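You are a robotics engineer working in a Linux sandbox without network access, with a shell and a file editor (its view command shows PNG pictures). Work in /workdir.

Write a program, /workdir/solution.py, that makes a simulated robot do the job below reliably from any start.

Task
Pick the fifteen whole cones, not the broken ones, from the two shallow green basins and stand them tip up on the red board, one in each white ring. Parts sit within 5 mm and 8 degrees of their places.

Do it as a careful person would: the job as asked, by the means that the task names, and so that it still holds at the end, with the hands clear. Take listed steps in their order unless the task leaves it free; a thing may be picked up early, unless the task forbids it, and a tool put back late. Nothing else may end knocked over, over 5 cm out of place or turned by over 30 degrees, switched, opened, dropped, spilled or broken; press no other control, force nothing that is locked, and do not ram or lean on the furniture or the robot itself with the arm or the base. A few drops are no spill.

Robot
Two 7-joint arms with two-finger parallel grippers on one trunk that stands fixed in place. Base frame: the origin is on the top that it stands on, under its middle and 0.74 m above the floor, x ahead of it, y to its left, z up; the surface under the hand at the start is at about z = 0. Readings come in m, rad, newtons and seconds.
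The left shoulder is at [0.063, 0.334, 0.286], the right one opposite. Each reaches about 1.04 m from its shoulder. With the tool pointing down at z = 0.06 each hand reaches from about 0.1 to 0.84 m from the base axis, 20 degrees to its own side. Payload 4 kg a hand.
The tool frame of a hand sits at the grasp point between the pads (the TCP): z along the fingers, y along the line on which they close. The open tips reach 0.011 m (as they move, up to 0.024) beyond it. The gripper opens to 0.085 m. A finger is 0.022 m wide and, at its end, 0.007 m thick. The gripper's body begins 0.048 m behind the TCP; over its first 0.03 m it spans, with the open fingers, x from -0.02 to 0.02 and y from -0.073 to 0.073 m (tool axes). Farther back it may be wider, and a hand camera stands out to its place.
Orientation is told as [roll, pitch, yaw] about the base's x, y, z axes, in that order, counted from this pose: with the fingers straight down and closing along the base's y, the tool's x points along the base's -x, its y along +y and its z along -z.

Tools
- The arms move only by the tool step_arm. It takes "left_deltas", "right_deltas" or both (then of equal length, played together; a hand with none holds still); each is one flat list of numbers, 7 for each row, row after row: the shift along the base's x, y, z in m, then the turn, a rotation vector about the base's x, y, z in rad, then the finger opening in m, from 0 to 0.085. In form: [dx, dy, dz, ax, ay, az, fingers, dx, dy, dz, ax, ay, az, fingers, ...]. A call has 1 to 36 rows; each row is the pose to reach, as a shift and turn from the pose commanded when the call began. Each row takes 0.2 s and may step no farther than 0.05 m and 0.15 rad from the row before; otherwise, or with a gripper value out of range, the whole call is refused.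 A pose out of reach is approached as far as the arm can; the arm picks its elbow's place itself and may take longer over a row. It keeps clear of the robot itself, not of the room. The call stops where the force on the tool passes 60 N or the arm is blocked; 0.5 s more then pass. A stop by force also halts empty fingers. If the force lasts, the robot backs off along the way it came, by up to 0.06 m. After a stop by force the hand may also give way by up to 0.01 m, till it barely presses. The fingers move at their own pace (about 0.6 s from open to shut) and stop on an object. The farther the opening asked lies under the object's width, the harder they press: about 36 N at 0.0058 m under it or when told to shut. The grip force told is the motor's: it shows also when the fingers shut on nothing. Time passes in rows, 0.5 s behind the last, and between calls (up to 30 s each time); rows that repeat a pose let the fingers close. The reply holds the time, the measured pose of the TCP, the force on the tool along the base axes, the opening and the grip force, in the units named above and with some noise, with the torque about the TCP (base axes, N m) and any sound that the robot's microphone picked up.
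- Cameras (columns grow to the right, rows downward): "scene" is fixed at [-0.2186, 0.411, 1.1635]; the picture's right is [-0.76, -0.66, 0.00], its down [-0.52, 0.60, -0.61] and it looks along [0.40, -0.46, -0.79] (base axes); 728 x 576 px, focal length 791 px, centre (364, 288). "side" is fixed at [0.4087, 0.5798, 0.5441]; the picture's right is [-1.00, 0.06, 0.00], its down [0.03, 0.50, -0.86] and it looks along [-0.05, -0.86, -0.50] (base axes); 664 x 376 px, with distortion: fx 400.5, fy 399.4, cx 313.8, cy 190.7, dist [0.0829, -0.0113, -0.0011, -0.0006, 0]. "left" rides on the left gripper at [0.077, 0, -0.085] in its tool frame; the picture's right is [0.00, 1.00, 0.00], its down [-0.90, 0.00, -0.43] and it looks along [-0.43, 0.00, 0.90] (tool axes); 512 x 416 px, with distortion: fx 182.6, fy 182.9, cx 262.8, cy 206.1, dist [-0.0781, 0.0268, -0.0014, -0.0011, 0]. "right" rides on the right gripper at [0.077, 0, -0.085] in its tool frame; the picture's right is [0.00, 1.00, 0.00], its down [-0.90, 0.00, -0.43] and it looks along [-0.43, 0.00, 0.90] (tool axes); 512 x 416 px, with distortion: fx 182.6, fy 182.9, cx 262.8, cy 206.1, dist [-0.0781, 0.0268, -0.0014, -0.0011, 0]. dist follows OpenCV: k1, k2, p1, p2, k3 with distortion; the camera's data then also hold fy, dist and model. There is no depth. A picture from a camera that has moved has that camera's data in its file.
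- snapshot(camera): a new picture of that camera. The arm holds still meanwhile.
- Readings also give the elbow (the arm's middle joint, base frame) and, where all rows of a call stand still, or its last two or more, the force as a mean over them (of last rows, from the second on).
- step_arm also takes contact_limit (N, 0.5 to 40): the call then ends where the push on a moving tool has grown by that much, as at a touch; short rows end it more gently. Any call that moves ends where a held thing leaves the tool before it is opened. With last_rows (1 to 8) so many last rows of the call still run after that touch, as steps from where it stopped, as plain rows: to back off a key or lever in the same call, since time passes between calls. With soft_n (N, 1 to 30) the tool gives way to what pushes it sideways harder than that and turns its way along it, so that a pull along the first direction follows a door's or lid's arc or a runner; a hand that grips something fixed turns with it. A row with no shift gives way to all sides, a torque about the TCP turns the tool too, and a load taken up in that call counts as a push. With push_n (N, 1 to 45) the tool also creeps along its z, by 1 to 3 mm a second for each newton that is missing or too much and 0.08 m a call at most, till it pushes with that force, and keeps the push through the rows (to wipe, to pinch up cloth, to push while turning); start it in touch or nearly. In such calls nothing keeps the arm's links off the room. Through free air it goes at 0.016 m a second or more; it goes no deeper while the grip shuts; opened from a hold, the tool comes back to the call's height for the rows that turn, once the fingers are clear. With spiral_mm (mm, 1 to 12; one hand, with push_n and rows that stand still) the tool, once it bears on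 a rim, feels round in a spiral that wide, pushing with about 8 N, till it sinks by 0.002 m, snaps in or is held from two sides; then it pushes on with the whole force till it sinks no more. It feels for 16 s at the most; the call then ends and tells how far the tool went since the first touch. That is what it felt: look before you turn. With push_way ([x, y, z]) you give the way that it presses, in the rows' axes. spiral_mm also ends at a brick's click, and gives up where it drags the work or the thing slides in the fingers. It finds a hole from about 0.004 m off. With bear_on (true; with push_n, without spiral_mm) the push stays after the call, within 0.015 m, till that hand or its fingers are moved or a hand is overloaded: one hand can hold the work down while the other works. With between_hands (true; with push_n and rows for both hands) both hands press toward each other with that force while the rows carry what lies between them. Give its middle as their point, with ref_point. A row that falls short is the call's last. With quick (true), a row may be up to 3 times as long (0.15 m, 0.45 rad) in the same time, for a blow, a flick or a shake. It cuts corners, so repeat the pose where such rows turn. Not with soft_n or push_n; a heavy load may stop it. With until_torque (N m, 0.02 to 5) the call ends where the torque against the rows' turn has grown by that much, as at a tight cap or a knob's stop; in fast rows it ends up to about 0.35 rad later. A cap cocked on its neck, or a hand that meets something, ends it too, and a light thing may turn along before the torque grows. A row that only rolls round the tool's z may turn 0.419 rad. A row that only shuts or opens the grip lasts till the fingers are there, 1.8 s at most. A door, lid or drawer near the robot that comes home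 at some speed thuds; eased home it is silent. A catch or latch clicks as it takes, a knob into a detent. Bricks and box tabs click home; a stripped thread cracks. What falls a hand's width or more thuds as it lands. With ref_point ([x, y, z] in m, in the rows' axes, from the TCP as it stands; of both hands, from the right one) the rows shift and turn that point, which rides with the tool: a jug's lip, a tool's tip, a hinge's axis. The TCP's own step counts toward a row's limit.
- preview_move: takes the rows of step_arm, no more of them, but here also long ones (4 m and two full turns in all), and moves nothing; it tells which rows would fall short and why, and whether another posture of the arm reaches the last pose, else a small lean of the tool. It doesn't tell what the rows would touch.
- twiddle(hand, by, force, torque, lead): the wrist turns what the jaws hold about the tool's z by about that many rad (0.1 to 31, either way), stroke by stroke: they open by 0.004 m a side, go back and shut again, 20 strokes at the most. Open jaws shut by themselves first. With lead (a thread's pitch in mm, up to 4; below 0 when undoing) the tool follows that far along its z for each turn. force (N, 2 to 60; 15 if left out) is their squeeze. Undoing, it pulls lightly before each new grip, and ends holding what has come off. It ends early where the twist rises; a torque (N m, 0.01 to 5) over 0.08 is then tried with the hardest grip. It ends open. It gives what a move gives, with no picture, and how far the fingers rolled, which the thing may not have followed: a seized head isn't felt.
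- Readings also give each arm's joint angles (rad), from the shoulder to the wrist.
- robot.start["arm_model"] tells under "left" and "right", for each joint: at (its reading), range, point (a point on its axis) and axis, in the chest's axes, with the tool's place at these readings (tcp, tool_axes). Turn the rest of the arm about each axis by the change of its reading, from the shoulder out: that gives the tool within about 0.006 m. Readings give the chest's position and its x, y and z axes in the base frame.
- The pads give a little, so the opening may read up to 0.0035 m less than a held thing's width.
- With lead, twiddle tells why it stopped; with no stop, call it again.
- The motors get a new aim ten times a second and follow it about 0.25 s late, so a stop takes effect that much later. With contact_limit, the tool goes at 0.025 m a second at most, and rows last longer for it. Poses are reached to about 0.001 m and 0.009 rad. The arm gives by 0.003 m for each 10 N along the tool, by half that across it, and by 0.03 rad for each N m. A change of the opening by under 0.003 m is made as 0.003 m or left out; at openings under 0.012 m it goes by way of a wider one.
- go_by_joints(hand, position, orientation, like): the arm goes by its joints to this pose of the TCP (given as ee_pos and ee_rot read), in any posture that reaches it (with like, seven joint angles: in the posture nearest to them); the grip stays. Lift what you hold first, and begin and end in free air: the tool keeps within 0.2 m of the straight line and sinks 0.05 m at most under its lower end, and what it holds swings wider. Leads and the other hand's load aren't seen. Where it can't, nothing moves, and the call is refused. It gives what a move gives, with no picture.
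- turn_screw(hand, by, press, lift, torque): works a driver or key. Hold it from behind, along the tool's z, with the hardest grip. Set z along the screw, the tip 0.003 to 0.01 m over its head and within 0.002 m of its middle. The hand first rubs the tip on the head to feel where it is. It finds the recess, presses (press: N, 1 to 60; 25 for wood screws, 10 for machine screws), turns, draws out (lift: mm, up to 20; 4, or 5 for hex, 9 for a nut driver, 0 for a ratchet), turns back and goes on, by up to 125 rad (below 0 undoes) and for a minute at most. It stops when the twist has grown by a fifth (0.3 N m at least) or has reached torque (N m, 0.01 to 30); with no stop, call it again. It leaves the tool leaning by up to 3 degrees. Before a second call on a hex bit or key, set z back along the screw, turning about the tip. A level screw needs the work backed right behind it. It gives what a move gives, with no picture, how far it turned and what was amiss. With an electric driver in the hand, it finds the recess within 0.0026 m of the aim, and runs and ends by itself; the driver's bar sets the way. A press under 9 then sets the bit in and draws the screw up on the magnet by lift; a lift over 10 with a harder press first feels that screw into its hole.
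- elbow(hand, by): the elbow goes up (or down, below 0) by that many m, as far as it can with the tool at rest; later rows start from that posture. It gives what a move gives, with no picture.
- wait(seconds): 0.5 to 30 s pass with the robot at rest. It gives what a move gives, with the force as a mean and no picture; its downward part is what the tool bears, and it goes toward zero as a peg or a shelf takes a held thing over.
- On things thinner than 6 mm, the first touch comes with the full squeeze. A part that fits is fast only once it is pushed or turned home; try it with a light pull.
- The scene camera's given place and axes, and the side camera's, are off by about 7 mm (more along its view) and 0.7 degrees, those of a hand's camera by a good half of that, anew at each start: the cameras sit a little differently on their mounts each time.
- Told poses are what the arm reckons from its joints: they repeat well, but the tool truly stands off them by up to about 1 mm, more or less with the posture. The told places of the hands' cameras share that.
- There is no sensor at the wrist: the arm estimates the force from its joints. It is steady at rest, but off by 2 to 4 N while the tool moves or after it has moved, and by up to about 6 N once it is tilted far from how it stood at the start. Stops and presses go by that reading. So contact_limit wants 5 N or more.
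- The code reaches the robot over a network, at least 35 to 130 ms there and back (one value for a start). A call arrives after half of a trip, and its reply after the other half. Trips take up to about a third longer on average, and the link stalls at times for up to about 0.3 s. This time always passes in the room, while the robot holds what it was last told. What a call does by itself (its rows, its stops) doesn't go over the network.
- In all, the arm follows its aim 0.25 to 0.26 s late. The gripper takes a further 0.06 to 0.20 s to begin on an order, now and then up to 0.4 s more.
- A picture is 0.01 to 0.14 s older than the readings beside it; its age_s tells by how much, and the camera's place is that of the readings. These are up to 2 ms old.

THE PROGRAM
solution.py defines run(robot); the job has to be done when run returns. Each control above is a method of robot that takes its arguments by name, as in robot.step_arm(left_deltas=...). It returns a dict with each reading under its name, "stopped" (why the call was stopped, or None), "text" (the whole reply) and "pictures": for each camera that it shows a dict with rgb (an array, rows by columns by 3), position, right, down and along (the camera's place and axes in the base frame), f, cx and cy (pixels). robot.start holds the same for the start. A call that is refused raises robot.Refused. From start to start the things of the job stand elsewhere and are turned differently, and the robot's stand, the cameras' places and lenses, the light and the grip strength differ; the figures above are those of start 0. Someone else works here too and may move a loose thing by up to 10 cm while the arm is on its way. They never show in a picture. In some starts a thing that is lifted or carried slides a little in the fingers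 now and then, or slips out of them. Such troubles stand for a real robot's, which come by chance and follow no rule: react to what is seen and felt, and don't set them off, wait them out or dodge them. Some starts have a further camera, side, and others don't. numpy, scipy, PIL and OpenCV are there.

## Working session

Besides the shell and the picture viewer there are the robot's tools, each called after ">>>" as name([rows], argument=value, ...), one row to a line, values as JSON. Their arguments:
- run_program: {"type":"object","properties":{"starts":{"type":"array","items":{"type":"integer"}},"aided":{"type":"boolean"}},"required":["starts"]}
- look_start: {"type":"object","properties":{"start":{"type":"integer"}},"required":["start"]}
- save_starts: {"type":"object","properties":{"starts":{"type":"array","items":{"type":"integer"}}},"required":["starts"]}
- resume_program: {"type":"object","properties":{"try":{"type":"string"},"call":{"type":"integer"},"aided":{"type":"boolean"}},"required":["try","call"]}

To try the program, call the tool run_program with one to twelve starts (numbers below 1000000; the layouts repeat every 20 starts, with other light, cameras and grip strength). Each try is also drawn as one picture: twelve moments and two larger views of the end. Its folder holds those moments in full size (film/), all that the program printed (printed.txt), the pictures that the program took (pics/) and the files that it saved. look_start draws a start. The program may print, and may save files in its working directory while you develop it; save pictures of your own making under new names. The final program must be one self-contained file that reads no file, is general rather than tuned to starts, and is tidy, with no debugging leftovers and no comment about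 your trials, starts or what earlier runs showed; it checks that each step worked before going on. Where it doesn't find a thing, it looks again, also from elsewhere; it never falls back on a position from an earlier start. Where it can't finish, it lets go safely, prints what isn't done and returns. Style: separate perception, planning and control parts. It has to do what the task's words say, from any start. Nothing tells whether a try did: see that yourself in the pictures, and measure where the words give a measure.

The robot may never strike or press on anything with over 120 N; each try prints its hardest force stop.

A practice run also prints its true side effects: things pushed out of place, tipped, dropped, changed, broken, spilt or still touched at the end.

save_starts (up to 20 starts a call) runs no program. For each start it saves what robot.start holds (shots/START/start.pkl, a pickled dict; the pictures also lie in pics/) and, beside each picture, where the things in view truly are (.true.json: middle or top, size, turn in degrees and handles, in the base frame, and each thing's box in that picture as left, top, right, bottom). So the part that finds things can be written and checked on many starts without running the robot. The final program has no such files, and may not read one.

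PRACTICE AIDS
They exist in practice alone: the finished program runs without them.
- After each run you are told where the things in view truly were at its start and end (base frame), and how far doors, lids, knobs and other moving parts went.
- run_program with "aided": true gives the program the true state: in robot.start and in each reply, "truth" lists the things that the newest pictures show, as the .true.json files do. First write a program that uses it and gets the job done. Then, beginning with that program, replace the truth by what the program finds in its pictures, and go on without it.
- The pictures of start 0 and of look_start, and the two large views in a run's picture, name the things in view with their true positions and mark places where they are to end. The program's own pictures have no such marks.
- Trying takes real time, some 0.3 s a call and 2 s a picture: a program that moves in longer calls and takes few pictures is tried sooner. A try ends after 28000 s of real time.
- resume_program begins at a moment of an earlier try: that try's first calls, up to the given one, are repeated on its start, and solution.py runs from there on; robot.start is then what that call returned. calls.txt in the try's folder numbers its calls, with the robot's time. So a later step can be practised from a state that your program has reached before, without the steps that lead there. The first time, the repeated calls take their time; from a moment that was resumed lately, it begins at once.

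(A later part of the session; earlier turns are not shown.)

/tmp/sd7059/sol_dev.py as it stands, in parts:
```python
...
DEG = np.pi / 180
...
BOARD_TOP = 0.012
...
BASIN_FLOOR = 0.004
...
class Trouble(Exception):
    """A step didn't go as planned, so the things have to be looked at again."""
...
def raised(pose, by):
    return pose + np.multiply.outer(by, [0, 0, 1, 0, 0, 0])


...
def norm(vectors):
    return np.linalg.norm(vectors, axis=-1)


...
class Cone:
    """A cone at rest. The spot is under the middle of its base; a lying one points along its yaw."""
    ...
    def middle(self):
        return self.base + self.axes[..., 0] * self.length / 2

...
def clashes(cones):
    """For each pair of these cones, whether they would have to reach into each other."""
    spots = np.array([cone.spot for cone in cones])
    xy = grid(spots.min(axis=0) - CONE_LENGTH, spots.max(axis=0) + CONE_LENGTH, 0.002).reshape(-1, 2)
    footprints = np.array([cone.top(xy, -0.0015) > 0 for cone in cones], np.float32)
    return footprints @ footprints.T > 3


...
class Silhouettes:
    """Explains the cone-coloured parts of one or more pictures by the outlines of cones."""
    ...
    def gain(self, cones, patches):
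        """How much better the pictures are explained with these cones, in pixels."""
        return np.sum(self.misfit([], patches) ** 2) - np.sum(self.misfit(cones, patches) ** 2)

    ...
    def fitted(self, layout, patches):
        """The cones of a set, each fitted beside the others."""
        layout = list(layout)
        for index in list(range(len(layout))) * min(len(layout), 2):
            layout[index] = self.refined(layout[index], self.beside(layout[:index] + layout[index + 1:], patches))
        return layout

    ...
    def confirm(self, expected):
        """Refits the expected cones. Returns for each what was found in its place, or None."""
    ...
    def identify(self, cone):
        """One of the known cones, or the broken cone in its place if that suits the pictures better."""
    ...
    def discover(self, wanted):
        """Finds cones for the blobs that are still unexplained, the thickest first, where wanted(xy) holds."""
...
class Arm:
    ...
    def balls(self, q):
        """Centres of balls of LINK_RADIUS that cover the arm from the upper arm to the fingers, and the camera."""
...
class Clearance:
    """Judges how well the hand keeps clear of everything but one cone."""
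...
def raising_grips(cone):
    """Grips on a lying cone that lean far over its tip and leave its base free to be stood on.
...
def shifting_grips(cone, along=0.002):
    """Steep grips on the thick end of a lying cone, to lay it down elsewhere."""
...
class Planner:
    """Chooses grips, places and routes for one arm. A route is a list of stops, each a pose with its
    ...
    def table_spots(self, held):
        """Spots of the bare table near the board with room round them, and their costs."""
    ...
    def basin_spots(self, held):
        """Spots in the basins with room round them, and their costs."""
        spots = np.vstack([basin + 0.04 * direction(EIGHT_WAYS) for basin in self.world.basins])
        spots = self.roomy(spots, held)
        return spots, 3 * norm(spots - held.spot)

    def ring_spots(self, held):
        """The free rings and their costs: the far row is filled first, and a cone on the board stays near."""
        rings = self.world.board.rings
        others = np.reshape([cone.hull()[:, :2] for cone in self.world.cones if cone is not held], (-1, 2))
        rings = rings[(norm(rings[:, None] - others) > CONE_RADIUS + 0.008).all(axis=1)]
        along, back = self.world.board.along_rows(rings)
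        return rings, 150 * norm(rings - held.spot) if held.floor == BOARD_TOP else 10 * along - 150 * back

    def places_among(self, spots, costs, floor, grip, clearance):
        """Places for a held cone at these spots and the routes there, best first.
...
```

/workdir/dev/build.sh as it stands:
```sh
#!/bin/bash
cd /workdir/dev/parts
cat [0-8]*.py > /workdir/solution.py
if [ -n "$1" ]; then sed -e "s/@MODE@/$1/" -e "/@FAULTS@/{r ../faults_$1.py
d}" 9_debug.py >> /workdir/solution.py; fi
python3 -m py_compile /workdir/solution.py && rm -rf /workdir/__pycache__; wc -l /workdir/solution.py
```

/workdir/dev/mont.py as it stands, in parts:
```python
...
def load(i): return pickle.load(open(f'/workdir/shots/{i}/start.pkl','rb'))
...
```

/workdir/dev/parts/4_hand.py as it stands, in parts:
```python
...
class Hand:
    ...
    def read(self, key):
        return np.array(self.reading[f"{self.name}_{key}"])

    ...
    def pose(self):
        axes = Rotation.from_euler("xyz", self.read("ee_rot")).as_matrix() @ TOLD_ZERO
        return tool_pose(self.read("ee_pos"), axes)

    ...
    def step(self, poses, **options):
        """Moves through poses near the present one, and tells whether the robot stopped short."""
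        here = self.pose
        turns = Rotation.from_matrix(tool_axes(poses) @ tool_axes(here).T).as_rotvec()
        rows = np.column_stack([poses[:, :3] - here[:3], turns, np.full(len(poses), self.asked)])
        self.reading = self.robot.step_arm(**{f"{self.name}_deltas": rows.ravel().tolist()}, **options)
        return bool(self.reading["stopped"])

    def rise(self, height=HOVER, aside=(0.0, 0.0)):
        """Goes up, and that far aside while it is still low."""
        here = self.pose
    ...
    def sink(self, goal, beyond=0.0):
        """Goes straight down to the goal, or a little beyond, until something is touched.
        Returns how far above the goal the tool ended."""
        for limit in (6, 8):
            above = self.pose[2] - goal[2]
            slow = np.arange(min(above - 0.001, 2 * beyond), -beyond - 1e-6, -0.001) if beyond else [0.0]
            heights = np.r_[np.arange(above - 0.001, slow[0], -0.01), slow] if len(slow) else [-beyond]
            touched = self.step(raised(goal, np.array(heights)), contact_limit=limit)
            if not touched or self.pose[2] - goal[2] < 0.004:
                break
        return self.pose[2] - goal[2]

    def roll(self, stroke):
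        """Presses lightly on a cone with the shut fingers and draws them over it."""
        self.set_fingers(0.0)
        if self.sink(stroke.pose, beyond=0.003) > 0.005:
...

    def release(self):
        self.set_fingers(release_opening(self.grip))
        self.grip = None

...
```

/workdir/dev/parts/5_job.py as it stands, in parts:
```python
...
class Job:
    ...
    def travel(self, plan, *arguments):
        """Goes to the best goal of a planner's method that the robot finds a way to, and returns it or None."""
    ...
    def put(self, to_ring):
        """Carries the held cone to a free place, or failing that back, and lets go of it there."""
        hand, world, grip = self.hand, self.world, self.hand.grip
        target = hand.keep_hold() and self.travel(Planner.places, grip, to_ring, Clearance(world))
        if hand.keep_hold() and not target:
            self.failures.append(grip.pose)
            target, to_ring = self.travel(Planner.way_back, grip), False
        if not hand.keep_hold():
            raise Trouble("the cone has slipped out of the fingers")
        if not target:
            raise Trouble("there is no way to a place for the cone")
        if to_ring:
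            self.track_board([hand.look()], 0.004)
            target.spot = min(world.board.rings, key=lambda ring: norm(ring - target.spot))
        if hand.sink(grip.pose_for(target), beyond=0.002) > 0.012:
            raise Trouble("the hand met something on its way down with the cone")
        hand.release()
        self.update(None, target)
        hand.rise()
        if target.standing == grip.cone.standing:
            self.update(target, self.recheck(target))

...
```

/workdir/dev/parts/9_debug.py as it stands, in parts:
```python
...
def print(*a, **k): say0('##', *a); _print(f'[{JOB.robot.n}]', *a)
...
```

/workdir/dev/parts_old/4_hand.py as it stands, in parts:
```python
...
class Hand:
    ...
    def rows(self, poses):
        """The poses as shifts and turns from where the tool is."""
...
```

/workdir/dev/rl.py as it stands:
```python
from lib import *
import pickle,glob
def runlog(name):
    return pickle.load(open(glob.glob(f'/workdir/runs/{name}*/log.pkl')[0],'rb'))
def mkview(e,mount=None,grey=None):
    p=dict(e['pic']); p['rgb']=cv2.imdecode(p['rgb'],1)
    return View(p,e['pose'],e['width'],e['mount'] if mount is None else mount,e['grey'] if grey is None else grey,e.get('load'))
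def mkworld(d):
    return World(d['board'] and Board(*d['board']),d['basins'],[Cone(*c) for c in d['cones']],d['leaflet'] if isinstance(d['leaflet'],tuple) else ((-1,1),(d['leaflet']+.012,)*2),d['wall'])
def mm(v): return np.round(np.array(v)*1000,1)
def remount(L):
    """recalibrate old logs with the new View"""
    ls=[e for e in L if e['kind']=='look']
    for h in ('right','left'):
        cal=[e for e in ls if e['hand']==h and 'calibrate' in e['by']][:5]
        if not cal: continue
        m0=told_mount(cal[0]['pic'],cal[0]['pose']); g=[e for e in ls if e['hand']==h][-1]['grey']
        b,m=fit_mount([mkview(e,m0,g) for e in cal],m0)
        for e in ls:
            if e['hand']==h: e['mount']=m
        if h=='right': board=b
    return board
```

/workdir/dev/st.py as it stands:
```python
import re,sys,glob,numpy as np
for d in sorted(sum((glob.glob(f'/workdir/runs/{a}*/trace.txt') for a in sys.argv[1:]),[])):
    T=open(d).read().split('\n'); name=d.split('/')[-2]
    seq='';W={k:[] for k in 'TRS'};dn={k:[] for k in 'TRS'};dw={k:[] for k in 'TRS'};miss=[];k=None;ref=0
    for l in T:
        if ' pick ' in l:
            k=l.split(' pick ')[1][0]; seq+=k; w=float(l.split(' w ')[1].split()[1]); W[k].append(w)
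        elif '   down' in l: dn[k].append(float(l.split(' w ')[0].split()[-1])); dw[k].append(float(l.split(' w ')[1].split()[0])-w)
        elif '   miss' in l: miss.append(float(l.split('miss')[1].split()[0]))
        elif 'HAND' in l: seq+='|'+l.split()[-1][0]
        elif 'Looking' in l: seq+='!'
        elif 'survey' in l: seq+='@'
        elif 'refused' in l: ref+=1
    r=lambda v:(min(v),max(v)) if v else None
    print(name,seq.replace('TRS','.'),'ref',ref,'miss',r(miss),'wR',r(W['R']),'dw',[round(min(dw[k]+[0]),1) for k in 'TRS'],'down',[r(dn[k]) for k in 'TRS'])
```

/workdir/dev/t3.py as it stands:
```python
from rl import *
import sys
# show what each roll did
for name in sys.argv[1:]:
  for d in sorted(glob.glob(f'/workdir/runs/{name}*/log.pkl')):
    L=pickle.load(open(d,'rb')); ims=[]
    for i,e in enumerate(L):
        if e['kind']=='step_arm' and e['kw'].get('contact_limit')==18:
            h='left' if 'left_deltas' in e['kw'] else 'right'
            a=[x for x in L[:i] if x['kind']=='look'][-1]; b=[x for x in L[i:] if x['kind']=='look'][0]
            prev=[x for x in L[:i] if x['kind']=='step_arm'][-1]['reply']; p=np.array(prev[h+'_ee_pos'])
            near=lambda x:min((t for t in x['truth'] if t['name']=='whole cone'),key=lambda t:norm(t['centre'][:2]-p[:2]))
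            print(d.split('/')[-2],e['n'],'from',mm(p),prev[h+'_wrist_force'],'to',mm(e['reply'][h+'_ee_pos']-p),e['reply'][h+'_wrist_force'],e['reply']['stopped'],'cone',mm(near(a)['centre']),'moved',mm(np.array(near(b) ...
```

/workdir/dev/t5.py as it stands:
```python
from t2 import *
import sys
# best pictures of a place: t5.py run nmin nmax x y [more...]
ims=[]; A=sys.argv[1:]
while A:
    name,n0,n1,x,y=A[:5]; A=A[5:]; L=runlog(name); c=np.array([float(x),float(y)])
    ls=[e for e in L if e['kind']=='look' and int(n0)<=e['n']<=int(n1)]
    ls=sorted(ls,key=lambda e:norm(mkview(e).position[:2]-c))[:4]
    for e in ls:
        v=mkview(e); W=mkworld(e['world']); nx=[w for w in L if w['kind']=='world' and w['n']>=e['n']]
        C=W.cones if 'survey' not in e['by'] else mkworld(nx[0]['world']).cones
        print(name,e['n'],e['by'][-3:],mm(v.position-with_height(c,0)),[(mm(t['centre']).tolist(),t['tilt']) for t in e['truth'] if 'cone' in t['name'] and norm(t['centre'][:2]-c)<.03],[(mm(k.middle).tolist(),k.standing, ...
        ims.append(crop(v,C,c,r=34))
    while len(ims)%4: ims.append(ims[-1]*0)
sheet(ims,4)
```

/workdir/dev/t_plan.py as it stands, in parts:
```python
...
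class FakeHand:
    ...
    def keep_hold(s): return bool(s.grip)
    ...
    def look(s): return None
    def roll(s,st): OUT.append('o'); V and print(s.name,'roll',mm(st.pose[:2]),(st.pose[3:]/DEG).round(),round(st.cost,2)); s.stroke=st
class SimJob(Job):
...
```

```bash
cd /workdir; python3 dev/st.py 020; python3 dev/t3.py 020; grep -B2 -A4 "STOP" runs/020_start70/trace.txt | grep -v Looking | cut -c1-150; grep -A7 "FAULT put" runs/020_start63/trace.txt | grep -v Looking | cut -c1-130
```

```text
020_start63 |r@...!@.!!@.!@..T!@TSTSRSRS.T!@...T!@T..|l|r@.@ ref 0 miss (0.3, 1.8) wR (14.9, 15.9) dw [0.0, -0.2, -15.9] down [(-0.8, 0.7), (-1.2, 1.8), (-1.0, 0.4)]
020_start70 |r@.!@S.!@..!@T...!!@.T!@TT.RSRS.T!@R!@RS..T!@...@ ref 0 miss (0.2, 1.5) wR (14.4, 15.6) dw [0.0, -0.4, -1.9] down [(-0.6, 0.5), (-1.2, 1.5), (-0.7, 5.0)]
020_start63 768 from [ 425.4 -414.4   43.4] [1.8, -0.5, 3.3] to [22.9  4.2  0. ] [0.9, 1.0, 5.2] None cone [ 422. -395.    7.] moved [22.  7.  0.]
[47 110s]    down [ 464.9 -187.9] [-75.  -0.  41.] -0.1 w 15.2 16.7 [1.4 0.7 5.1]
[54 122s] r pick S [ 458.9 -169.3] [-0.  0.  0.] w 16.3 16.7 19.3 err [-1.1 -0.3  0. ] w tilt 0
[56] STOP go_by_joints stopped (right hand): the held thing left the tool; the commanded pose is now the measured one
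[68 144s] survey [ 343.8 -209.4] 90.1 [[303.9, 93.9], [350.3, -533.3]] [575. 545.] whole 15 broken 3 standing 1 [12.9]
[73 167s] r pick S [ 392.9 -280.3] [45.  0. -0.] w 16.5 16.3 19.2 err [-0.1 -0.3  0. ] w tilt 0
[77 174s]    down [ 384.2 -289.1] [45.  0. -0.] 0.4 w 16.3 19.4 [ 0.7 -0.3  0.6]
--
[100 234s]    down [ 464.9 -167.6] [-75.  -0.  41.] 1.5 w 14.8 17.2 [0.6 1.1 0.8]
[107 246s] r pick S [ 459.1 -149.9] [-0.  0.  0.] w 16.3 16.7 19.1 err [-0.9  0.1  0. ] w tilt 0
[109] STOP go_by_joints stopped (right hand): the held thing left the tool; the commanded pose is now the measured one
[121 265s] survey [ 343.7 -209.4] 90.1 [[302.7, 93.5], [350.4, -532.5]] [572.8 542.8] whole 15 broken 3 standing 1 [0.4]
[126 290s] r pick T [ 350.7 -258.5] [ 13. -11.  -0.] w 19.0 19.8 18.1 err [-1.3 -0.5 -0.9] w tilt 99
[130 302s]    down [ 467.6 -242. ] [-77. -11.  -0.] -0.2 w 19.8 18.1 [1.2 2.  0.7]
--
[240 537s]    down [ 450.4 -365.8] [-120.    0.   41.] 1.2 w 14.4 16.9 [1.6 1.2 2.5]
[248 550s] r pick S [ 459.9 -348.5] [ 0. -0.  0.] w 16.3 16.3 16.9 err [-0.1  0.5  0. ] w tilt 0
[253] STOP step_arm stopped in row 7 (right hand): the held thing left the tool; the commanded pose is now the measured one
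[254 560s]    down [ 384.2 -169.7] [ 0. -0.  0.] 5.0 w 14.4 16.5 [-0.5 -0.1  2.9]
[257 562s]    miss 0.7 err [-0.6  0.   0. ] w tilt 0
[257 562s] FAULT next shift
[262 573s] r pick T [385.8  64.6] [ 55. -11.  -0.] w 19.0 20.1 18.1 err [-1.2 -1.4 -0.9] w tilt 99
--
[587 1294s] survey [ 344.  -209.2] 90.1 [[303.1, 93.4], [350.6, -532.7]] [573.2 543.2] whole 15 broken 3 standing 9 [0.7, 0.6, 0.7, 0.8, 1.6, 0.6, 0.8
[600 1328s] r pick R [ 502.2 -130.4] [-30.   0. -53.] w 15.0 14.4 17.4 err [-0.8  0.6 -0.9] w tilt 99
[602] STOP go_by_joints stopped (right hand): the held thing left the tool; the commanded pose is now the measured one
[614 1348s] survey [ 344.  -209.3] 90.1 [[303.4, 93.7], [350.1, -532.6]] [573.1 543.1] whole 15 broken 3 standing 9 [0.5, 0.8, 0.9, 0.7, 1.6, 0.6, 0.8
[627 1380s] r pick R [ 207.  -274.8] [123.   0. -58.] w 15.2 15.6 17.8 err [ 0.   0.2 -0.9] w tilt 99
[631 1395s]    down [ 464.9 -227.8] [-75.   0.  41.] -1.2 w 15.6 18.3 [1.6 1.4 4. ]
[346 774s] FAULT put drop
[362 794s] survey [ 345.9 -310.4] 90.0 [[288.7, -594.5], [311.6, -19.2]] [568.9 498.9] whole 15 broken 3 standing 6 [1.2, 1.2, 0.7
[367 821s] r pick T [ 318.  -327.2] [89. -0. 28.] w 19.0 19.2 5.5 err [ 2.  -1.2  0.1] w tilt 99
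[371 832s]    down [ 460.  -345.8] [90. -0. 28.] 0.2 w 19.2 5.5 [0.  2.9 6.3]
[380 851s] r pick S [ 346.4 -349.5] [60.  0. -0.] w 16.5 16.5 5.7 err [ 1.4 -0.5  0. ] w tilt 0
[384 862s]    down [ 458.4 -315.6] [75.  0. -0.] 0.2 w 16.5 4.8 [0.  0.6 0.7]
[392 879s] r pick T [ 356.3 -337.3] [158.   0.   0.] w 13.9 14.0 5.6 err [ 1.3 -1.3 -0.9] w tilt 99
--
[506 1138s] FAULT put drop
[522 1157s] survey [ 346.  -310.1] 89.9 [[288.5, -594.3], [311.8, -19.1]] [564.1 504.1] whole 15 broken 3 standing 9 [0.8, 1.2, 1.
[531 1182s] r pick T [330.5   5.8] [130.   0.  -0.] w 19.0 19.2 6.4 err [ 1.5 -0.2 -0.9] w tilt 99
[534 1192s]    down [ 483.6 -356.6] [75.  0. -0.] 0.3 w 19.2 6.0 [0.9 0.7 6.3]
[542 1206s] r pick R [ 480.  -371.1] [ 73.   0. -58.] w 15.2 14.9 6.0 err [ 1.  -2.1  0.1] w tilt 99
[546 1220s]    down [ 475.1 -311.7] [105.  -0.  41.] 1.5 w 14.9 5.6 [1.5 2.1 2.4]
[553 1237s] r pick S [ 480.  -331.6] [45.  0. -0.] w 16.3 16.5 5.5 err [ 1.  -0.6  0. ] w tilt 0
--
[641 1450s] FAULT put drop
[657 1471s] survey [ 345.6 -310.3] 90.0 [[289.0, -594.2], [311.7, -18.8]] [570.7 500.7] whole 15 broken 3 standing 12 [0.8, 0.7, 0
[666 1498s] r pick T [ 332.5 -222.8] [53.  0. 15.] w 19.0 19.7 6.2 err [ 2.5  0.2 -0.9] w tilt 99
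[670 1511s]    down [ 480.  -347.2] [-90.  -0.  15.] -0.2 w 19.7 6.2 [ 0.8 -0.7  4.2]
[678 1528s] r pick T [ 482.8 -371.3] [-89.   0.   0.] w 19.0 19.2 5.6 err [ 1.8 -1.3 -0.9] w tilt 99
[681 1537s]    down [ 483.6 -355.9] [-105.   -0.   -0.] -0.8 w 19.2 6.2 [1.1 0.5 5.2]
[690 1565s] r pick R [ 480.6 -370.7] [ 74.   0. -58.] w 15.2 14.9 6.8 err [ 1.6 -1.7  0.1] w tilt 99
```

```bash
cd /workdir/dev; export OMP_NUM_THREADS=1; python3 - <<'E'
p='parts/4_hand.py'; s=open(p).read()
s=s.replace('''        self.reading = self.robot.step_arm(**{f"{self.name}_deltas": rows.ravel().tolist()}, **options)
        return bool''','''        try:
            self.reading = self.robot.step_arm(**{f"{self.name}_deltas": rows.ravel().tolist()}, **options)
        except self.robot.Refused as refusal:
            raise Trouble(f"the robot refused a move of the {self.name} hand ({refusal})") from refusal
        return bool''')
a=s.index("        for limit in (6, 8):"); b=s.index("    def roll(")
s=s[:a]+'''        for limit in (6, 8):
            above = self.pose[2] - goal[2]
            slow = np.arange(min(above - 0.001, 2 * beyond), -beyond - 1e-6, -0.001) if beyond else [0.0]
            fast = np.arange(above - 0.001, 2 * beyond, -max(0.01, above / 20))
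            touched = self.step(raised(goal, np.r_[fast, slow if len(slow) else -beyond]), contact_limit=limit)
            if not touched or self.pose[2] - goal[2] < 0.004:
                break
            if self.grip:
                self.check_hold()
        return self.pose[2] - goal[2]

'''+s[b:]
s=s.replace('''    def release(self):''','''    def check_hold(self):
        if not self.keep_hold():
            raise Trouble("the cone has slipped out of the fingers")

    def release(self):''')
open(p,'w').write(s)
p='parts/5_job.py'; s=open(p).read()
old=s[s.index("        target = hand.keep_hold() and self.travel(Planner.places"):s.index("        if not target:\n            raise Trouble(\"there is no way")]
new='''        hand.check_hold()
        target = self.travel(Planner.places, grip, to_ring, Clearance(world))
        if not target:
            self.failures.append(grip.pose)
            target, to_ring = self.travel(Planner.way_back, grip), False
        hand.check_hold()
'''
s=s.replace(old,new)
open(p,'w').write(s)
E
cat > t4.py <<'E'
from t_plan import *
L=runlog('019_start69'); W=mkworld([e for e in L if e['kind']=='look'][-1]['world']); e=[e for e in L if e['kind']=='world'][-1]
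J=SimJob(load(9),e['q'],e['hand'],W); h=J.hand; P=Planner(h.arm,h.q,W,J.idle.arm.balls(J.idle.q)); cl=Clearance(W)
c=Cone(np.array([.45,-.3]),0.,False,.3)
for g in (next(shifting_grips(c)),next(raising_grips(c))):
    for fl in (0.,BOARD_TOP,BASIN_FLOOR): print(list(P.places_among(np.zeros((0,2)),np.zeros(0),fl,g,cl)))
W.cones=[]; print(len(P.ring_spots(c)[0]),len(P.basin_spots(c)[0]),len(P.table_spots(c)[0]))
E
python3 t4.py; cd ..; dev/build.sh stress
```

```text
[]
[]
[]
[]
[]
[]
15 16 213
1859 /workdir/solution.py
```

>>> run_program(starts=[71,72,74,78], aided=true)

```text
start 71: the program ran to its end; ended at 3336 s after 1731 calls; force stops 0; side effects: none; picture: runs/021_start71/film.png
truly, at the start (base frame, m): whole cone middle [0.23, 0.058, 0.01], turned -78.0 degrees; whole cone middle [0.204, -0.059, 0.01], turned -108.0 degrees; whole cone middle [0.272, -0.047, 0.01], turned -2.0 degrees; whole cone middle [0.282, -0.1, 0.01], turned 12.0 degrees; whole cone middle [0.287, 0.013, 0.01], turned 127.0 degrees; whole cone middle [0.292, 0.074, 0.01], turned -10.0 degrees; whole cone middle [0.344, 0.024, 0.01], turned -93.0 degrees; whole cone middle [0.344, -0.052, 0.01], turned 48.0 degrees; whole cone middle [0.258, -0.533, 0.01], turned -47.0 degrees; whole cone middle [0.222, -0.575, 0.01], turned 161.0 degrees; whole cone middle [0.263, -0.675, 0.01], turned 51.0 degrees; whole cone middle [0.292, -0.602, 0.01], turned 77.0 degrees; whole cone middle [0.366, -0.634, 0.01], turned 142.0 degrees; whole cone middle [0.319, -0.528, 0.01], turned -95.0 degrees; whole cone middle [0.32, -0.678, 0.01], turned 75.0 degrees; shallow basin middle [0.267, -0.011, 0.021], turned 96.0 degrees
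truly, at the end (base frame, m): whole cone middle [0.345, -0.229, 0.033], turned 64.0 degrees; whole cone middle [0.385, -0.27, 0.033], turned -96.0 degrees; whole cone middle [0.305, -0.35, 0.033], turned 91.0 degrees; whole cone middle [0.385, -0.39, 0.033], turned 121.0 degrees; whole cone middle [0.345, -0.269, 0.033], turned 75.0 degrees; whole cone middle [0.307, -0.389, 0.033], turned -141.0 degrees; whole cone middle [0.346, -0.31, 0.033], turned 2.0 degrees; whole cone middle [0.345, -0.39, 0.033], turned -15.0 degrees; whole cone middle [0.386, -0.349, 0.033], turned 149.0 degrees; whole cone middle [0.305, -0.23, 0.033], turned -107.0 degrees; whole cone middle [0.385, -0.309, 0.033], turned -105.0 degrees; whole cone middle [0.385, -0.23, 0.033], turned 107.0 degrees; whole cone middle [0.306, -0.31, 0.033], turned 33.0 degrees; whole cone middle [0.345, -0.35, 0.033], turned 91.0 degrees; whole cone middle [0.305, -0.27, 0.033], turned 134.0 degrees; shallow basin middle [0.294, -0.602, 0.021], turned 79.0 degrees
[143] Looking again: the cone has slipped out of the fingers.
[175] Looking again: the cone has slipped out of the fingers.
[223] Looking again: the cone has slipped out of the fingers.
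[247] Looking again: slipped (injected).
[269] Looking again: slipped (injected).
[301] Looking again: the cone has slipped out of the fingers.
[437] Looking again: the cone has slipped out of the fingers.
[466] Looking again: a cone has turned up where there was none.
[602] Looking again: a cone isn't where it should be.
[771] Looking again: the cone has slipped out of the fingers.
[838] Looking again: the hand met something on its way down to the cone.
[893] Looking again: the cone has slipped out of the fingers.
[934] Looking again: the cone has slipped out of the fingers.
[980] Looking again: a cone isn't where it should be.
[1043] Looking again: the cone has slipped out of the fingers.
[1099] Looking again: a cone isn't where it should be.
[1192] Looking again: the cone has slipped out of the fingers.
[1349] Looking again: the right hand was stopped on its way (stopped in row 5 (right hand): the held thing left the tool; the commanded pose is now the measured one).
[1535] Looking again: a cone isn't where it should be.
[1634] Looking again: a cone has turned up where there was none.
[1731] Done: all 15 whole cones stand in their rings.
[1731] real 2601 cpu 464 robot 3335.7 moves 82

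start 72: the program ran to its end; ended at 2411 s after 1141 calls; force stops 0; side effects: none; picture: runs/021_start72/film.png
truly, at the start (base frame, m): whole cone middle [0.228, 0.086, 0.01], turned -96.0 degrees; whole cone middle [0.168, -0.017, 0.01], turned -126.0 degrees; whole cone middle [0.236, -0.027, 0.01], turned -20.0 degrees; whole cone middle [0.229, -0.081, 0.01], turned -6.0 degrees; whole cone middle [0.269, 0.025, 0.01], turned 109.0 degrees; whole cone middle [0.293, 0.083, 0.01], turned -28.0 degrees; whole cone middle [0.327, 0.018, 0.01], turned -111.0 degrees; whole cone middle [0.303, -0.054, 0.01], turned 30.0 degrees; whole cone middle [0.243, -0.537, 0.01], turned -36.0 degrees; whole cone middle [0.215, -0.585, 0.01], turned 172.0 degrees; whole cone middle [0.274, -0.675, 0.01], turned 62.0 degrees; whole cone middle [0.289, -0.599, 0.01], turned 88.0 degrees; whole cone middle [0.368, -0.616, 0.01], turned 153.0 degrees; whole cone middle [0.302, -0.521, 0.01], turned -85.0 degrees; whole cone middle [0.331, -0.668, 0.01], turned 86.0 degrees; broken cone middle [0.231, -0.648, 0.012], turned 64.0 degrees
truly, at the end (base frame, m): whole cone middle [0.345, -0.31, 0.033], turned 21.0 degrees; whole cone middle [0.385, -0.23, 0.033], turned 152.0 degrees; whole cone middle [0.306, -0.35, 0.033], turned -152.0 degrees; whole cone middle [0.347, -0.39, 0.033], turned 46.0 degrees; whole cone middle [0.305, -0.31, 0.033], turned -166.0 degrees; whole cone middle [0.386, -0.39, 0.033], turned 2.0 degrees; whole cone middle [0.385, -0.31, 0.033], turned -179.0 degrees; whole cone middle [0.386, -0.35, 0.033], turned 97.0 degrees; whole cone middle [0.305, -0.23, 0.033], turned -106.0 degrees; whole cone middle [0.307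, -0.269, 0.033], turned -31.0 degrees; whole cone middle [0.345, -0.35, 0.033], turned 91.0 degrees; whole cone middle [0.345, -0.23, 0.033], turned -52.0 degrees; whole cone middle [0.305, -0.389, 0.033], turned 61.0 degrees; whole cone middle [0.385, -0.269, 0.033], turned 105.0 degrees; whole cone middle [0.344, -0.27, 0.033], turned 21.0 degrees; white cone tray middle [0.27, 0.55, 0.02], turned -90.0 degrees
[35] Looking again: the cone has slipped out of the fingers.
[57] Looking again: slipped (injected).
[116] Looking again: the cone has slipped out of the fingers.
[165] Looking again: slipped (injected).
[240] Looking again: the cone has slipped out of the fingers.
[295] Looking again: slipped (injected).
[366] Looking again: the right hand was stopped on its way (stopped in row 5 (right hand): the held thing left the tool; the commanded pose is now the measured one).
[417] Looking again: slipped (injected).
[497] Looking again: the cone has slipped out of the fingers.
[522] Looking again: the cone has slipped out of the fingers.
[804] Looking again: a cone isn't where it should be.
[854] Looking again: slipped (injected).
[888] Looking again: the cone has slipped out of the fingers.
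[906] Looking again: the cone has slipped out of the fingers.
[928] Looking again: the fingers closed to 0.0182 m, not on a cone of 0.0139 m.
[962] Looking again: the cone has slipped out of the fingers.
[1140] Done: all 15 whole cones stand in their rings.
[1140] real 1900 cpu 357 robot 2410.7 moves 74

start 74: the program ran to its end; ended at 2674 s after 1208 calls; force stops 0; side effects: none; picture: runs/021_start74/film.png
truly, at the start (base frame, m): whole cone middle [0.277, 0.127, 0.01], turned -79.0 degrees; whole cone middle [0.25, 0.01, 0.01], turned -109.0 degrees; whole cone middle [0.318, 0.021, 0.01], turned -3.0 degrees; whole cone middle [0.327, -0.032, 0.01], turned 11.0 degrees; whole cone middle [0.334, 0.081, 0.01], turned 126.0 degrees; whole cone middle [0.339, 0.142, 0.01], turned -11.0 degrees; whole cone middle [0.391, 0.091, 0.01], turned -93.0 degrees; whole cone middle [0.39, 0.015, 0.01], turned 47.0 degrees; whole cone middle [0.279, -0.504, 0.01], turned -41.0 degrees; whole cone middle [0.247, -0.55, 0.01], turned 167.0 degrees; whole cone middle [0.299, -0.645, 0.01], turned 57.0 degrees; whole cone middle [0.32, -0.57, 0.01], turned 83.0 degrees; whole cone middle [0.397, -0.593, 0.01], turned 148.0 degrees; whole cone middle [0.339, -0.493, 0.01], turned -89.0 degrees; whole cone middle [0.356, -0.642, 0.01], turned 81.0 degrees; broken cone middle [0.387, -0.522, 0.012], turned 70.0 degrees
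truly, at the end (base frame, m): whole cone middle [0.294, -0.259, 0.033], turned -14.0 degrees; whole cone middle [0.335, -0.34, 0.033], turned 27.0 degrees; whole cone middle [0.335, -0.179, 0.033], turned -59.0 degrees; whole cone middle [0.335, -0.299, 0.033], turned 24.0 degrees; whole cone middle [0.254, -0.3, 0.033], turned -37.0 degrees; whole cone middle [0.255, -0.181, 0.033], turned -105.0 degrees; whole cone middle [0.295, -0.299, 0.033], turned 125.0 degrees; whole cone middle [0.255, -0.259, 0.033], turned 31.0 degrees; whole cone middle [0.337, -0.219, 0.033], turned 122.0 degrees; whole cone middle [0.296, -0.179, 0.033], turned -25.0 degrees; whole cone middle [0.255, -0.34, 0.033], turned -15.0 degrees; whole cone middle [0.295, -0.22, 0.033], turned 105.0 degrees; whole cone middle [0.295, -0.339, 0.033], turned 136.0 degrees; whole cone middle [0.335, -0.26, 0.033], turned 60.0 degrees; whole cone middle [0.255, -0.22, 0.033], turned -135.0 degrees; green cone tray middle [0.22, 0.49, 0.02], turned -90.0 degrees
[49] Looking again: slipped (injected).
[74] Looking again: the cone has slipped out of the fingers.
[328] Looking again: slipped (injected).
[449] Looking again: the cone has slipped out of the fingers.
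[522] Looking again: the cone has slipped out of the fingers.
[587] Looking again: the cone has slipped out of the fingers.
[668] Looking again: slipped (injected).
[731] Looking again: slipped (injected).
[764] Looking again: the cone has slipped out of the fingers.
[820] Looking again: the cone has slipped out of the fingers.
[871] Looking again: the right hand was stopped on its way (stopped (right hand): the held thing left the tool; the commanded pose is now the measured one).
[977] Looking again: slipped (injected).
[1027] Looking again: slipped (injected).
[1208] Done: all 15 whole cones stand in their rings.
[1208] real 1986 cpu 290 robot 2673.8 moves 72

start 78: the program ran to its end; ended at 2574 s after 1404 calls; force stops 0; side effects: none; picture: runs/021_start78/film.png
truly, at the start (base frame, m): whole cone middle [0.212, 0.119, 0.01], turned -64.0 degrees; whole cone middle [0.215, -0.001, 0.01], turned -95.0 degrees; whole cone middle [0.278, 0.027, 0.01], turned 12.0 degrees; whole cone middle [0.3, -0.022, 0.01], turned 25.0 degrees; whole cone middle [0.278, 0.089, 0.01], turned 140.0 degrees; whole cone middle [0.268, 0.15, 0.01], turned 4.0 degrees; whole cone middle [0.331, 0.113, 0.01], turned -79.0 degrees; whole cone middle [0.349, 0.04, 0.01], turned 62.0 degrees; whole cone middle [0.292, -0.55, 0.01], turned -11.0 degrees; whole cone middle [0.288, -0.606, 0.01], turned -163.0 degrees; whole cone middle [0.38, -0.661, 0.01], turned 88.0 degrees; whole cone middle [0.36, -0.586, 0.01], turned 113.0 degrees; whole cone middle [0.438, -0.568, 0.01], turned 179.0 degrees; whole cone middle [0.338, -0.511, 0.01], turned -59.0 degrees; whole cone middle [0.428, -0.631, 0.01], turned 111.0 degrees; cone leaflet middle [0.593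, -0.142, 0.133], turned -89.0 degrees
truly, at the end (base frame, m): whole cone middle [0.256, -0.3, 0.033], turned 28.0 degrees; whole cone middle [0.334, -0.22, 0.033], turned 88.0 degrees; whole cone middle [0.335, -0.259, 0.033], turned -88.0 degrees; whole cone middle [0.335, -0.339, 0.033], turned 77.0 degrees; whole cone middle [0.254, -0.339, 0.033], turned 42.0 degrees; whole cone middle [0.255, -0.221, 0.033], turned 27.0 degrees; whole cone middle [0.294, -0.26, 0.033], turned 1.0 degrees; whole cone middle [0.294, -0.18, 0.033], turned 76.0 degrees; whole cone middle [0.334, -0.18, 0.033], turned -76.0 degrees; whole cone middle [0.295, -0.299, 0.033], turned -44.0 degrees; whole cone middle [0.256, -0.261, 0.033], turned -29.0 degrees; whole cone middle [0.296, -0.22, 0.033], turned 84.0 degrees; whole cone middle [0.295, -0.339, 0.033], turned -46.0 degrees; whole cone middle [0.335, -0.3, 0.033], turned 106.0 degrees; whole cone middle [0.379, -0.449, 0.021], turned 55.0 degrees; red cone tray middle [0.22, 0.38, 0.02], turned -90.0 degrees
[93] Looking again: the cone has slipped out of the fingers.
[163] Looking again: slipped (injected).
[224] Looking again: the cone has slipped out of the fingers.
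[283] Looking again: the cone has slipped out of the fingers.
[351] Looking again: the cone has slipped out of the fingers.
[547] Looking again: slipped (injected).
[633] Looking again: slipped (injected).
[667] Looking again: slipped (injected).
[851] Looking again: slipped (injected).
[1404] Not done: 1 of the 15 rings lacked a well-seated cone when last seen, and the board has not passed its final check.
[1404] real 1909 cpu 252 robot 2574.1 moves 54
```

```bash
cd /workdir; python3 dev/st.py 021 | cut -c1-260; python3 dev/t3.py 021 | cut -c1-200; grep -B3 "Looking again: \(a cone\|the hand met\|the fingers\)" runs/021_start7[12]/trace.txt | cut -d- -f2- | cut -c1-125; grep survey runs/021_start78/trace.txt | tail -1 | cut -c1-130
```

```text
021_start71 |r@...T!@TR!@.!@S!@T!@TR!@RST.T.!@S!@T!@.T...!@SS|l|r!@SS!@T!@T!@.!@S!@S.T!@..SSS!@SRS|l|r@|l|r@|l|r!@|l|r@|l|r@S!@STSRS@ ref 0 miss (0.1, 2.0) wR (15.2, 16.1) dw [-0.5, -0.5, -16.1] down [(-0.8, 0.7), (-1.3, 1.4), (-2.9, 22.2)]
021_start72 |r@T!@T!@.T!@.!@.TR!@.!@S.T!@.!@ST.T!@T!@...TTR.SRSRST!@.!@ST!@S!@!@SS!@SSSSTSSSRSSS@ ref 1 miss (0.2, 1.8) wR (14.7, 15.7) dw [-0.3, -1.0, -0.6] down [(-0.8, 0.9), (-0.4, 2.3), (-0.8, 2.1)]
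021_start74 |r@TR!@T!@......TR!@..TRT!@.TR!@.T!@T.T!@.!@S!@SSS!@TS!@SRSSRS!@TR!@S.|l@|r@.@ ref 0 miss (0.2, 2.0) wR (14.8, 16.0) dw [-0.4, -0.4, -16.0] down [(-1.2, 3.5), (0.2, 2.2), (-0.9, 1.3)]
021_start78 |r@..!@S.T!@.T!@S.!@T.!@S....TR!@..!@TT!@.TR!@.@@@ ref 0 miss (0.2, 1.5) wR (14.4, 15.7) dw [-0.4, -0.3, 0.0] down [(-0.6, 0.6), (-0.7, 1.8), (-0.4, 0.7)]
021_start71 1424 from [ 425.  -510.2   40.1] [0.1, 2.1, -0.9] to [15.4  2.6 -0.8] [-0.1, 1.0, 0.6] None cone [ 428. -533.    7.] moved [ 1. -4. -1.]
021_start71 1481 from [ 427.9 -514.2   40.4] [0.0, 0.6, -0.3] to [15.5  1.3 -1.5] [0.8, 1.4, 0.1] None cone [ 429. -537.    6.] moved [ 0. -3.  0.]
021_start71 1570 from [ 429.3 -518.4   42.7] [-0.3, 1.5, 0.9] to [10.2  1.6  0. ] [0.6, 1.1, 1.5] None cone [ 429. -540.    6.] moved [6. 1. 0.]
021_start71 1599 from [ 433.  -525.3   42.5] [1.9, 0.9, 2.3] to [16.   1.5  0.4] [0.5, -0.1, 5.1] None cone [ 435. -539.    6.] moved [9. 2. 1.]
021_start74 1115 from [ 381.4 -308.3   40.5] [1.5, 2.0, 3.5] to [22.6  1.7 -0.2] [-0.5, 2.2, 4.4] None cone [ 383. -301.    7.] moved [1. 0. 0.]
021_start74 1141 from [ 379.6 -318.9   43.1] [-1.6, -0.6, 2.9] to [24.2 -1.7 -0.5] [-1.7, -1.4, 5.4] None cone [ 384. -301.    7.] moved [ 8.  0. -1.]
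[449 963s] survey [ 344.8 -310.3] 89.9 [[293.1, -602.2], [267.3, -12.3]] [505. 585.] whole 15 broken 3 standing 7 [0.3, 2.1, 
[458 995s] r pick S [ 374.3 -334.3] [120.   0.  -0.] w 16.5 16.1 16.5 err [ 0.3 -1.3  0. ] w tilt 0
[463 1005s]    down [ 347.2 -355.8] [120.   0.  -0.] 0.0 w 16.1 16.6 [ 0.2  0.9 -0.1]
runs/021_start71/trace.txt:## Looking again: a cone has turned up where there was none.
[478 1023s] survey [ 344.7 -310.3] 89.8 [[293.6, -602.4], [268.0, -11.6]] [507. 587.] whole 14 broken 3 standing 5 [0.6, 0.4,
[595 1167s] r pick T [ 352.4 -361.7] [-57.   0.  15.] w 19.0 18.0 20.0 err [ -1.6   4.3 -14.9] w tilt 0
[599 1181s]    down [ 455.6 -326.4] [75.  0. 15.] -0.2 w 18.0 18.3 [-0.1  1.4  5. ]
runs/021_start71/trace.txt:## Looking again: a cone isn't where it should be.
-
[830 1693s] HAND left
[832 1701s] HAND right
[838 1712s]    down [ 348.4 -393.4] [-22.   0.  -0.] 22.2 w 0.0 31.8 [ 1.3 -1.5  0.3]
runs/021_start71/trace.txt:## Looking again: the hand met something on its way down to the cone.
-
[946 1880s] survey [ 344.8 -310.3] 89.9 [[293.6, -602.2], [267.8, -12.0]] [507.1 587.1] whole 14 broken 3 standing 9 [0.7, 0.
[971 1924s] r pick T [ 358.6 -569.2] [54.  0. -0.] w 19.0 19.6 21.0 err [-5.4 -8.2 -1.9] b tilt 99
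[974 1935s]    down [ 456.4 -116.7] [105.   0.   0.] -0.0 w 19.6 20.8 [-0.1  1.4  3. ]
runs/021_start71/trace.txt:## Looking again: a cone isn't where it should be.
-
[1055 2086s] survey [ 344.8 -310.4] 89.8 [[293.3, -601.9], [267.5, -12.2]] [505.2 585.2] whole 13 broken 2 standing 8 [0.5, 0
[1088 2146s] r pick S [ 385.1 -310.7] [-135.    0.   -0.] w 16.5 16.1 16.4 err [ 0.1 -0.7  0. ] w tilt 0
[1092 2155s]    down [ 460.  -390.3] [-150.    0.   -0.] 0.0 w 16.1 16.6 [-1.   0.6 -0.3]
runs/021_start71/trace.txt:## Looking again: a cone isn't where it should be.
-
[1495 2905s] survey [ 344.8 -310.2] 89.8 [[293.5, -602.2], [267.7, -11.7]] [507.2 587.2] whole 15 broken 2 standing 14 [0.6, 
[1532 2961s] HAND left
[1533 2963s] HAND right
runs/021_start71/trace.txt:## Looking again: a cone isn't where it should be.
-
[1613 3098s] survey [ 344.9 -310.4] 89.9 [[293.5, -602.4], [267.7, -12.3]] [507.2 587.2] whole 15 broken 3 standing 14 [1.1, 
[1626 3128s] r pick S [ 439.8 -523.5] [-105.    0.  -18.] w 15.5 18.0 24.8 err [-4.2 13.5 14. ] w tilt 99
[1631 3138s]    down [ 316.1 -310.5] [180.   0. -18.] 0.8 w 18.0 24.8 [-0.8  1.5  7.3]
runs/021_start71/trace.txt:## Looking again: a cone has turned up where there was none.
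-
[792 1740s]    miss 1.8 err [ 1.4 -1.3  0. ] w tilt 0
[798 1755s] r pick T [ 306.8 -574.8] [165.  -6.  15.] w 19.0 19.8 20.5 err [ 0.8  0.2 -0.9] w tilt 99
[801 1766s]    down [ 457.  -409.9] [-106.   -6.   15.] 0.1 w 19.8 20.2 [-1.1  0.5  1.4]
runs/021_start72/trace.txt:## Looking again: a cone isn't where it should be.
-
[905 1968s] r pick S [ 318.3 -417. ] [ 75.   0. -10.] w 16.1 14.1 5.4 err [ 0.3 -2.  14. ] w tilt 99
## Looking again: the cone has slipped out of the fingers.
[918 1986s] survey [ 345.3 -310.1] 90.2 [[291.5, -598.6], [242.5, 9.0]] [534.7 564.7] whole 16 broken 3 standing 16 [0.3, 0.5
runs/021_start72/trace.txt:## Looking again: the fingers closed to 0.0182 m, not on a cone of 0.0139 m.
[1289 2417s] survey [ 294.8 -259.9] 90.0 [[264.7, 60.8], [361.6, -584.7]] [501.9 491.9] whole 14 broken 3 standing 14 [0.7, 0.8, 0
```

```bash
cd /workdir/dev; export OMP_NUM_THREADS=1; python3 - <<'E'
from rl import *
L=runlog('021_start71'); last={}
for e in L:
    if e['kind']=='look':
        B=sorted(tuple(mm(t['centre'][:2]).astype(int).tolist()) for t in e['truth'] if t['name']=='broken cone')
        for b in B:
            if b not in last: last[b]=e['n']; print(e['n'],b,end='; ')
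print()
print([(e['n'],e['by'][-4:]) for e in L if e['kind']=='look' and 935<e['n']<972])
E
python3 t5.py 021_start71 935 946 .362 -.565 021_start71 947 968 .362 -.565 021_start71 969 971 .362 -.565 | cut -c1-260
```

```text
20 (363, -562); 24 (191, 16); 277 (225, -640); 960 (364, -561); 977 (462, -121); 
[(936, ['g', 'survey', 'views_of', 'view_of']), (938, ['g', 'survey', 'views_of', 'view_of']), (940, ['g', 'survey', 'views_of', 'view_of']), (942, ['g', 'survey', 'views_of', 'view_of']), (944, ['g', 'survey', 'views_of', 'view_of']), (946, ['g', 'survey', 'views_of', 'view_of']), (948, ['find_strays', 'look_closer', 'views_of', 'view_of']), (950, ['find_strays', 'look_closer', 'views_of', 'view_of']), (952, ['find_strays', 'look_closer', 'views_of', 'view_of']), (954, ['find_strays', 'look_closer', 'views_of', 'view_of']), (956, ['find_strays', 'look_closer', 'views_of', 'view_of']), (958, ['find_strays', 'look_closer', 'views_of', 'view_of']), (960, ['find_strays', 'look_closer', 'views_of', 'view_of']), (962, ['find_strays', 'look_closer', 'views_of', 'view_of']), (964, ['find_strays', 'look_closer', 'views_of', 'view_of']), (966, ['find_strays', 'look_closer', 'views_of', 'view_of']), (969, ['_fmove', 'carry_one', 'pick', 'recheck'])]
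021_start71 940 ['survey', 'views_of', 'view_of'] [-80.5  13.2 282.9] [([341.0, -586.0, 11.0], 99)] [([364.4, -561.8, 11.5], False, False), ([342.4, -585.2, 10.1], False, True)]
021_start71 942 ['survey', 'views_of', 'view_of'] [-52.5 -62.8 283.4] [([341.0, -586.0, 11.0], 99)] [([364.4, -561.8, 11.5], False, False), ([342.4, -585.2, 10.1], False, True)]
021_start71 938 ['survey', 'views_of', 'view_of'] [ 20.5 267.6 283. ] [([341.0, -586.0, 11.0], 99)] [([364.4, -561.8, 11.5], False, False), ([342.4, -585.2, 10.1], False, True)]
021_start71 936 ['survey', 'views_of', 'view_of'] [-59.8 267.7 282.6] [([341.0, -586.0, 11.0], 99)] [([364.4, -561.8, 11.5], False, False), ([342.4, -585.2, 10.1], False, True)]
021_start71 962 ['look_closer', 'views_of', 'view_of'] [ 18.5 -21.4 283.1] [([341.0, -586.0, 11.0], 99), ([364.0, -561.0, 12.0], 99)] [([364.4, -561.8, 11.5], False, False), ([342.4, -585.2, 10.1], False, True)]
021_start71 960 ['look_closer', 'views_of', 'view_of'] [ -9.3  53.5 283.7] [([341.0, -586.0, 11.0], 99), ([364.0, -561.0, 12.0], 99)] [([364.4, -561.8, 11.5], False, False), ([342.4, -585.2, 10.1], False, True)]
021_start71 966 ['look_closer', 'views_of', 'view_of'] [ 83.7   7.7 282.9] [([341.0, -586.0, 11.0], 99), ([364.0, -561.0, 12.0], 99)] [([358.6, -569.2, 10.1], False, True), ([340.6, -585.9, 10.1], False, True)]
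021_start71 964 ['look_closer', 'views_of', 'view_of'] [ 55.7  82.2 282.9] [([341.0, -586.0, 11.0], 99), ([364.0, -561.0, 12.0], 99)] [([358.6, -569.2, 10.1], False, True), ([340.6, -585.9, 10.1], False, True)]
021_start71 969 ['carry_one', 'pick', 'recheck'] [ 52.9  69.3 198.5] [([341.0, -586.0, 11.0], 99), ([364.0, -561.0, 12.0], 99)] [([358.6, -569.2, 10.1], False, True), ([340.6, -585.9, 10.1], False, True)]
```

View /workdir/dev/sheet.png

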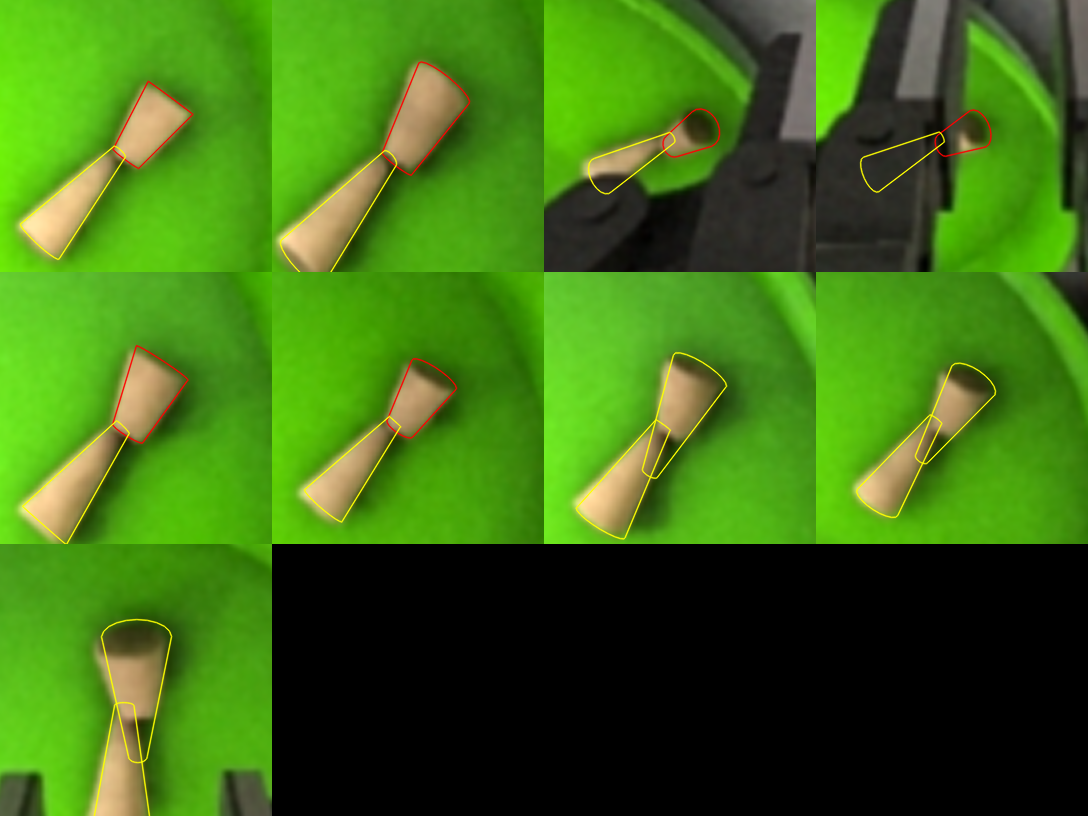

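```bash
cd /workdir/dev; export OMP_NUM_THREADS=1; cat > t4.py <<'E'
from t2 import *
L=runlog('021_start71'); E={e['n']:e for e in L if e['kind']=='look'}; c=np.array([.3644,-.5618])
def spied(S):
    f=S.best_of
    def spy(layouts,patches):
        r=f(layouts,patches)
        for l in [S.fitted(l,patches) for l in layouts]+[r]: print('  ',''.join('S' if c.standing else 'w' if c.whole else 'b' for c in l),round(S.gain(l,patches)),np.triu(clashes(l),1).sum(),[(mm(k.middle[:2]).tolist(),round(k.yaw/DEG)) for k in l])
        return r
    S.best_of=spy; return S
W=mkworld(E[962]['world']); W.cones=[k for k in W.cones if norm(k.middle[:2]-c)>.04]
S=spied(Silhouettes([mkview(E[960]),mkview(E[962])],W)); S.cones=list(W.cones); S.discover(lambda xy:norm(xy-c)<.06)
print('identify'); W=mkworld(E[969]['world']); S=spied(Silhouettes([mkview(E[969])],W)); F=S.confirm([o for o in W.cones if norm(o.middle[:2]-c)<.11])
k=min(F,key=lambda k:norm(k.middle[:2]-c)); S.identify(F[k])
E
python3 t4.py
```

```text
   bw 960 0 [([363.9, -562.4], 237), ([341.6, -586.1], 48)]
   wb 941 0 [([357.7, -569.0], 229), ([335.8, -592.5], 46)]
   ww 959 1 [([357.6, -568.7], 227), ([341.6, -586.8], 45)]
   Sw 866 0 [([365.9, -559.2], 0), ([343.1, -584.5], 47)]
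   ww 973 0 [([358.6, -569.2], 234), ([340.6, -585.9], 52)]
identify
   w 306 0 [([357.1, -570.2], 234)]
   b 299 0 [([362.7, -563.3], 241)]
   b 299 0 [([362.7, -563.2], 243)]
   b 215 0 [([366.9, -559.1], 354)]
   b 266 0 [([364.5, -560.2], 416)]
   b 247 0 [([364.2, -558.6], 462)]
   b 271 0 [([361.7, -562.1], 582)]
   w 306 0 [([357.1, -570.2], 234)]
```

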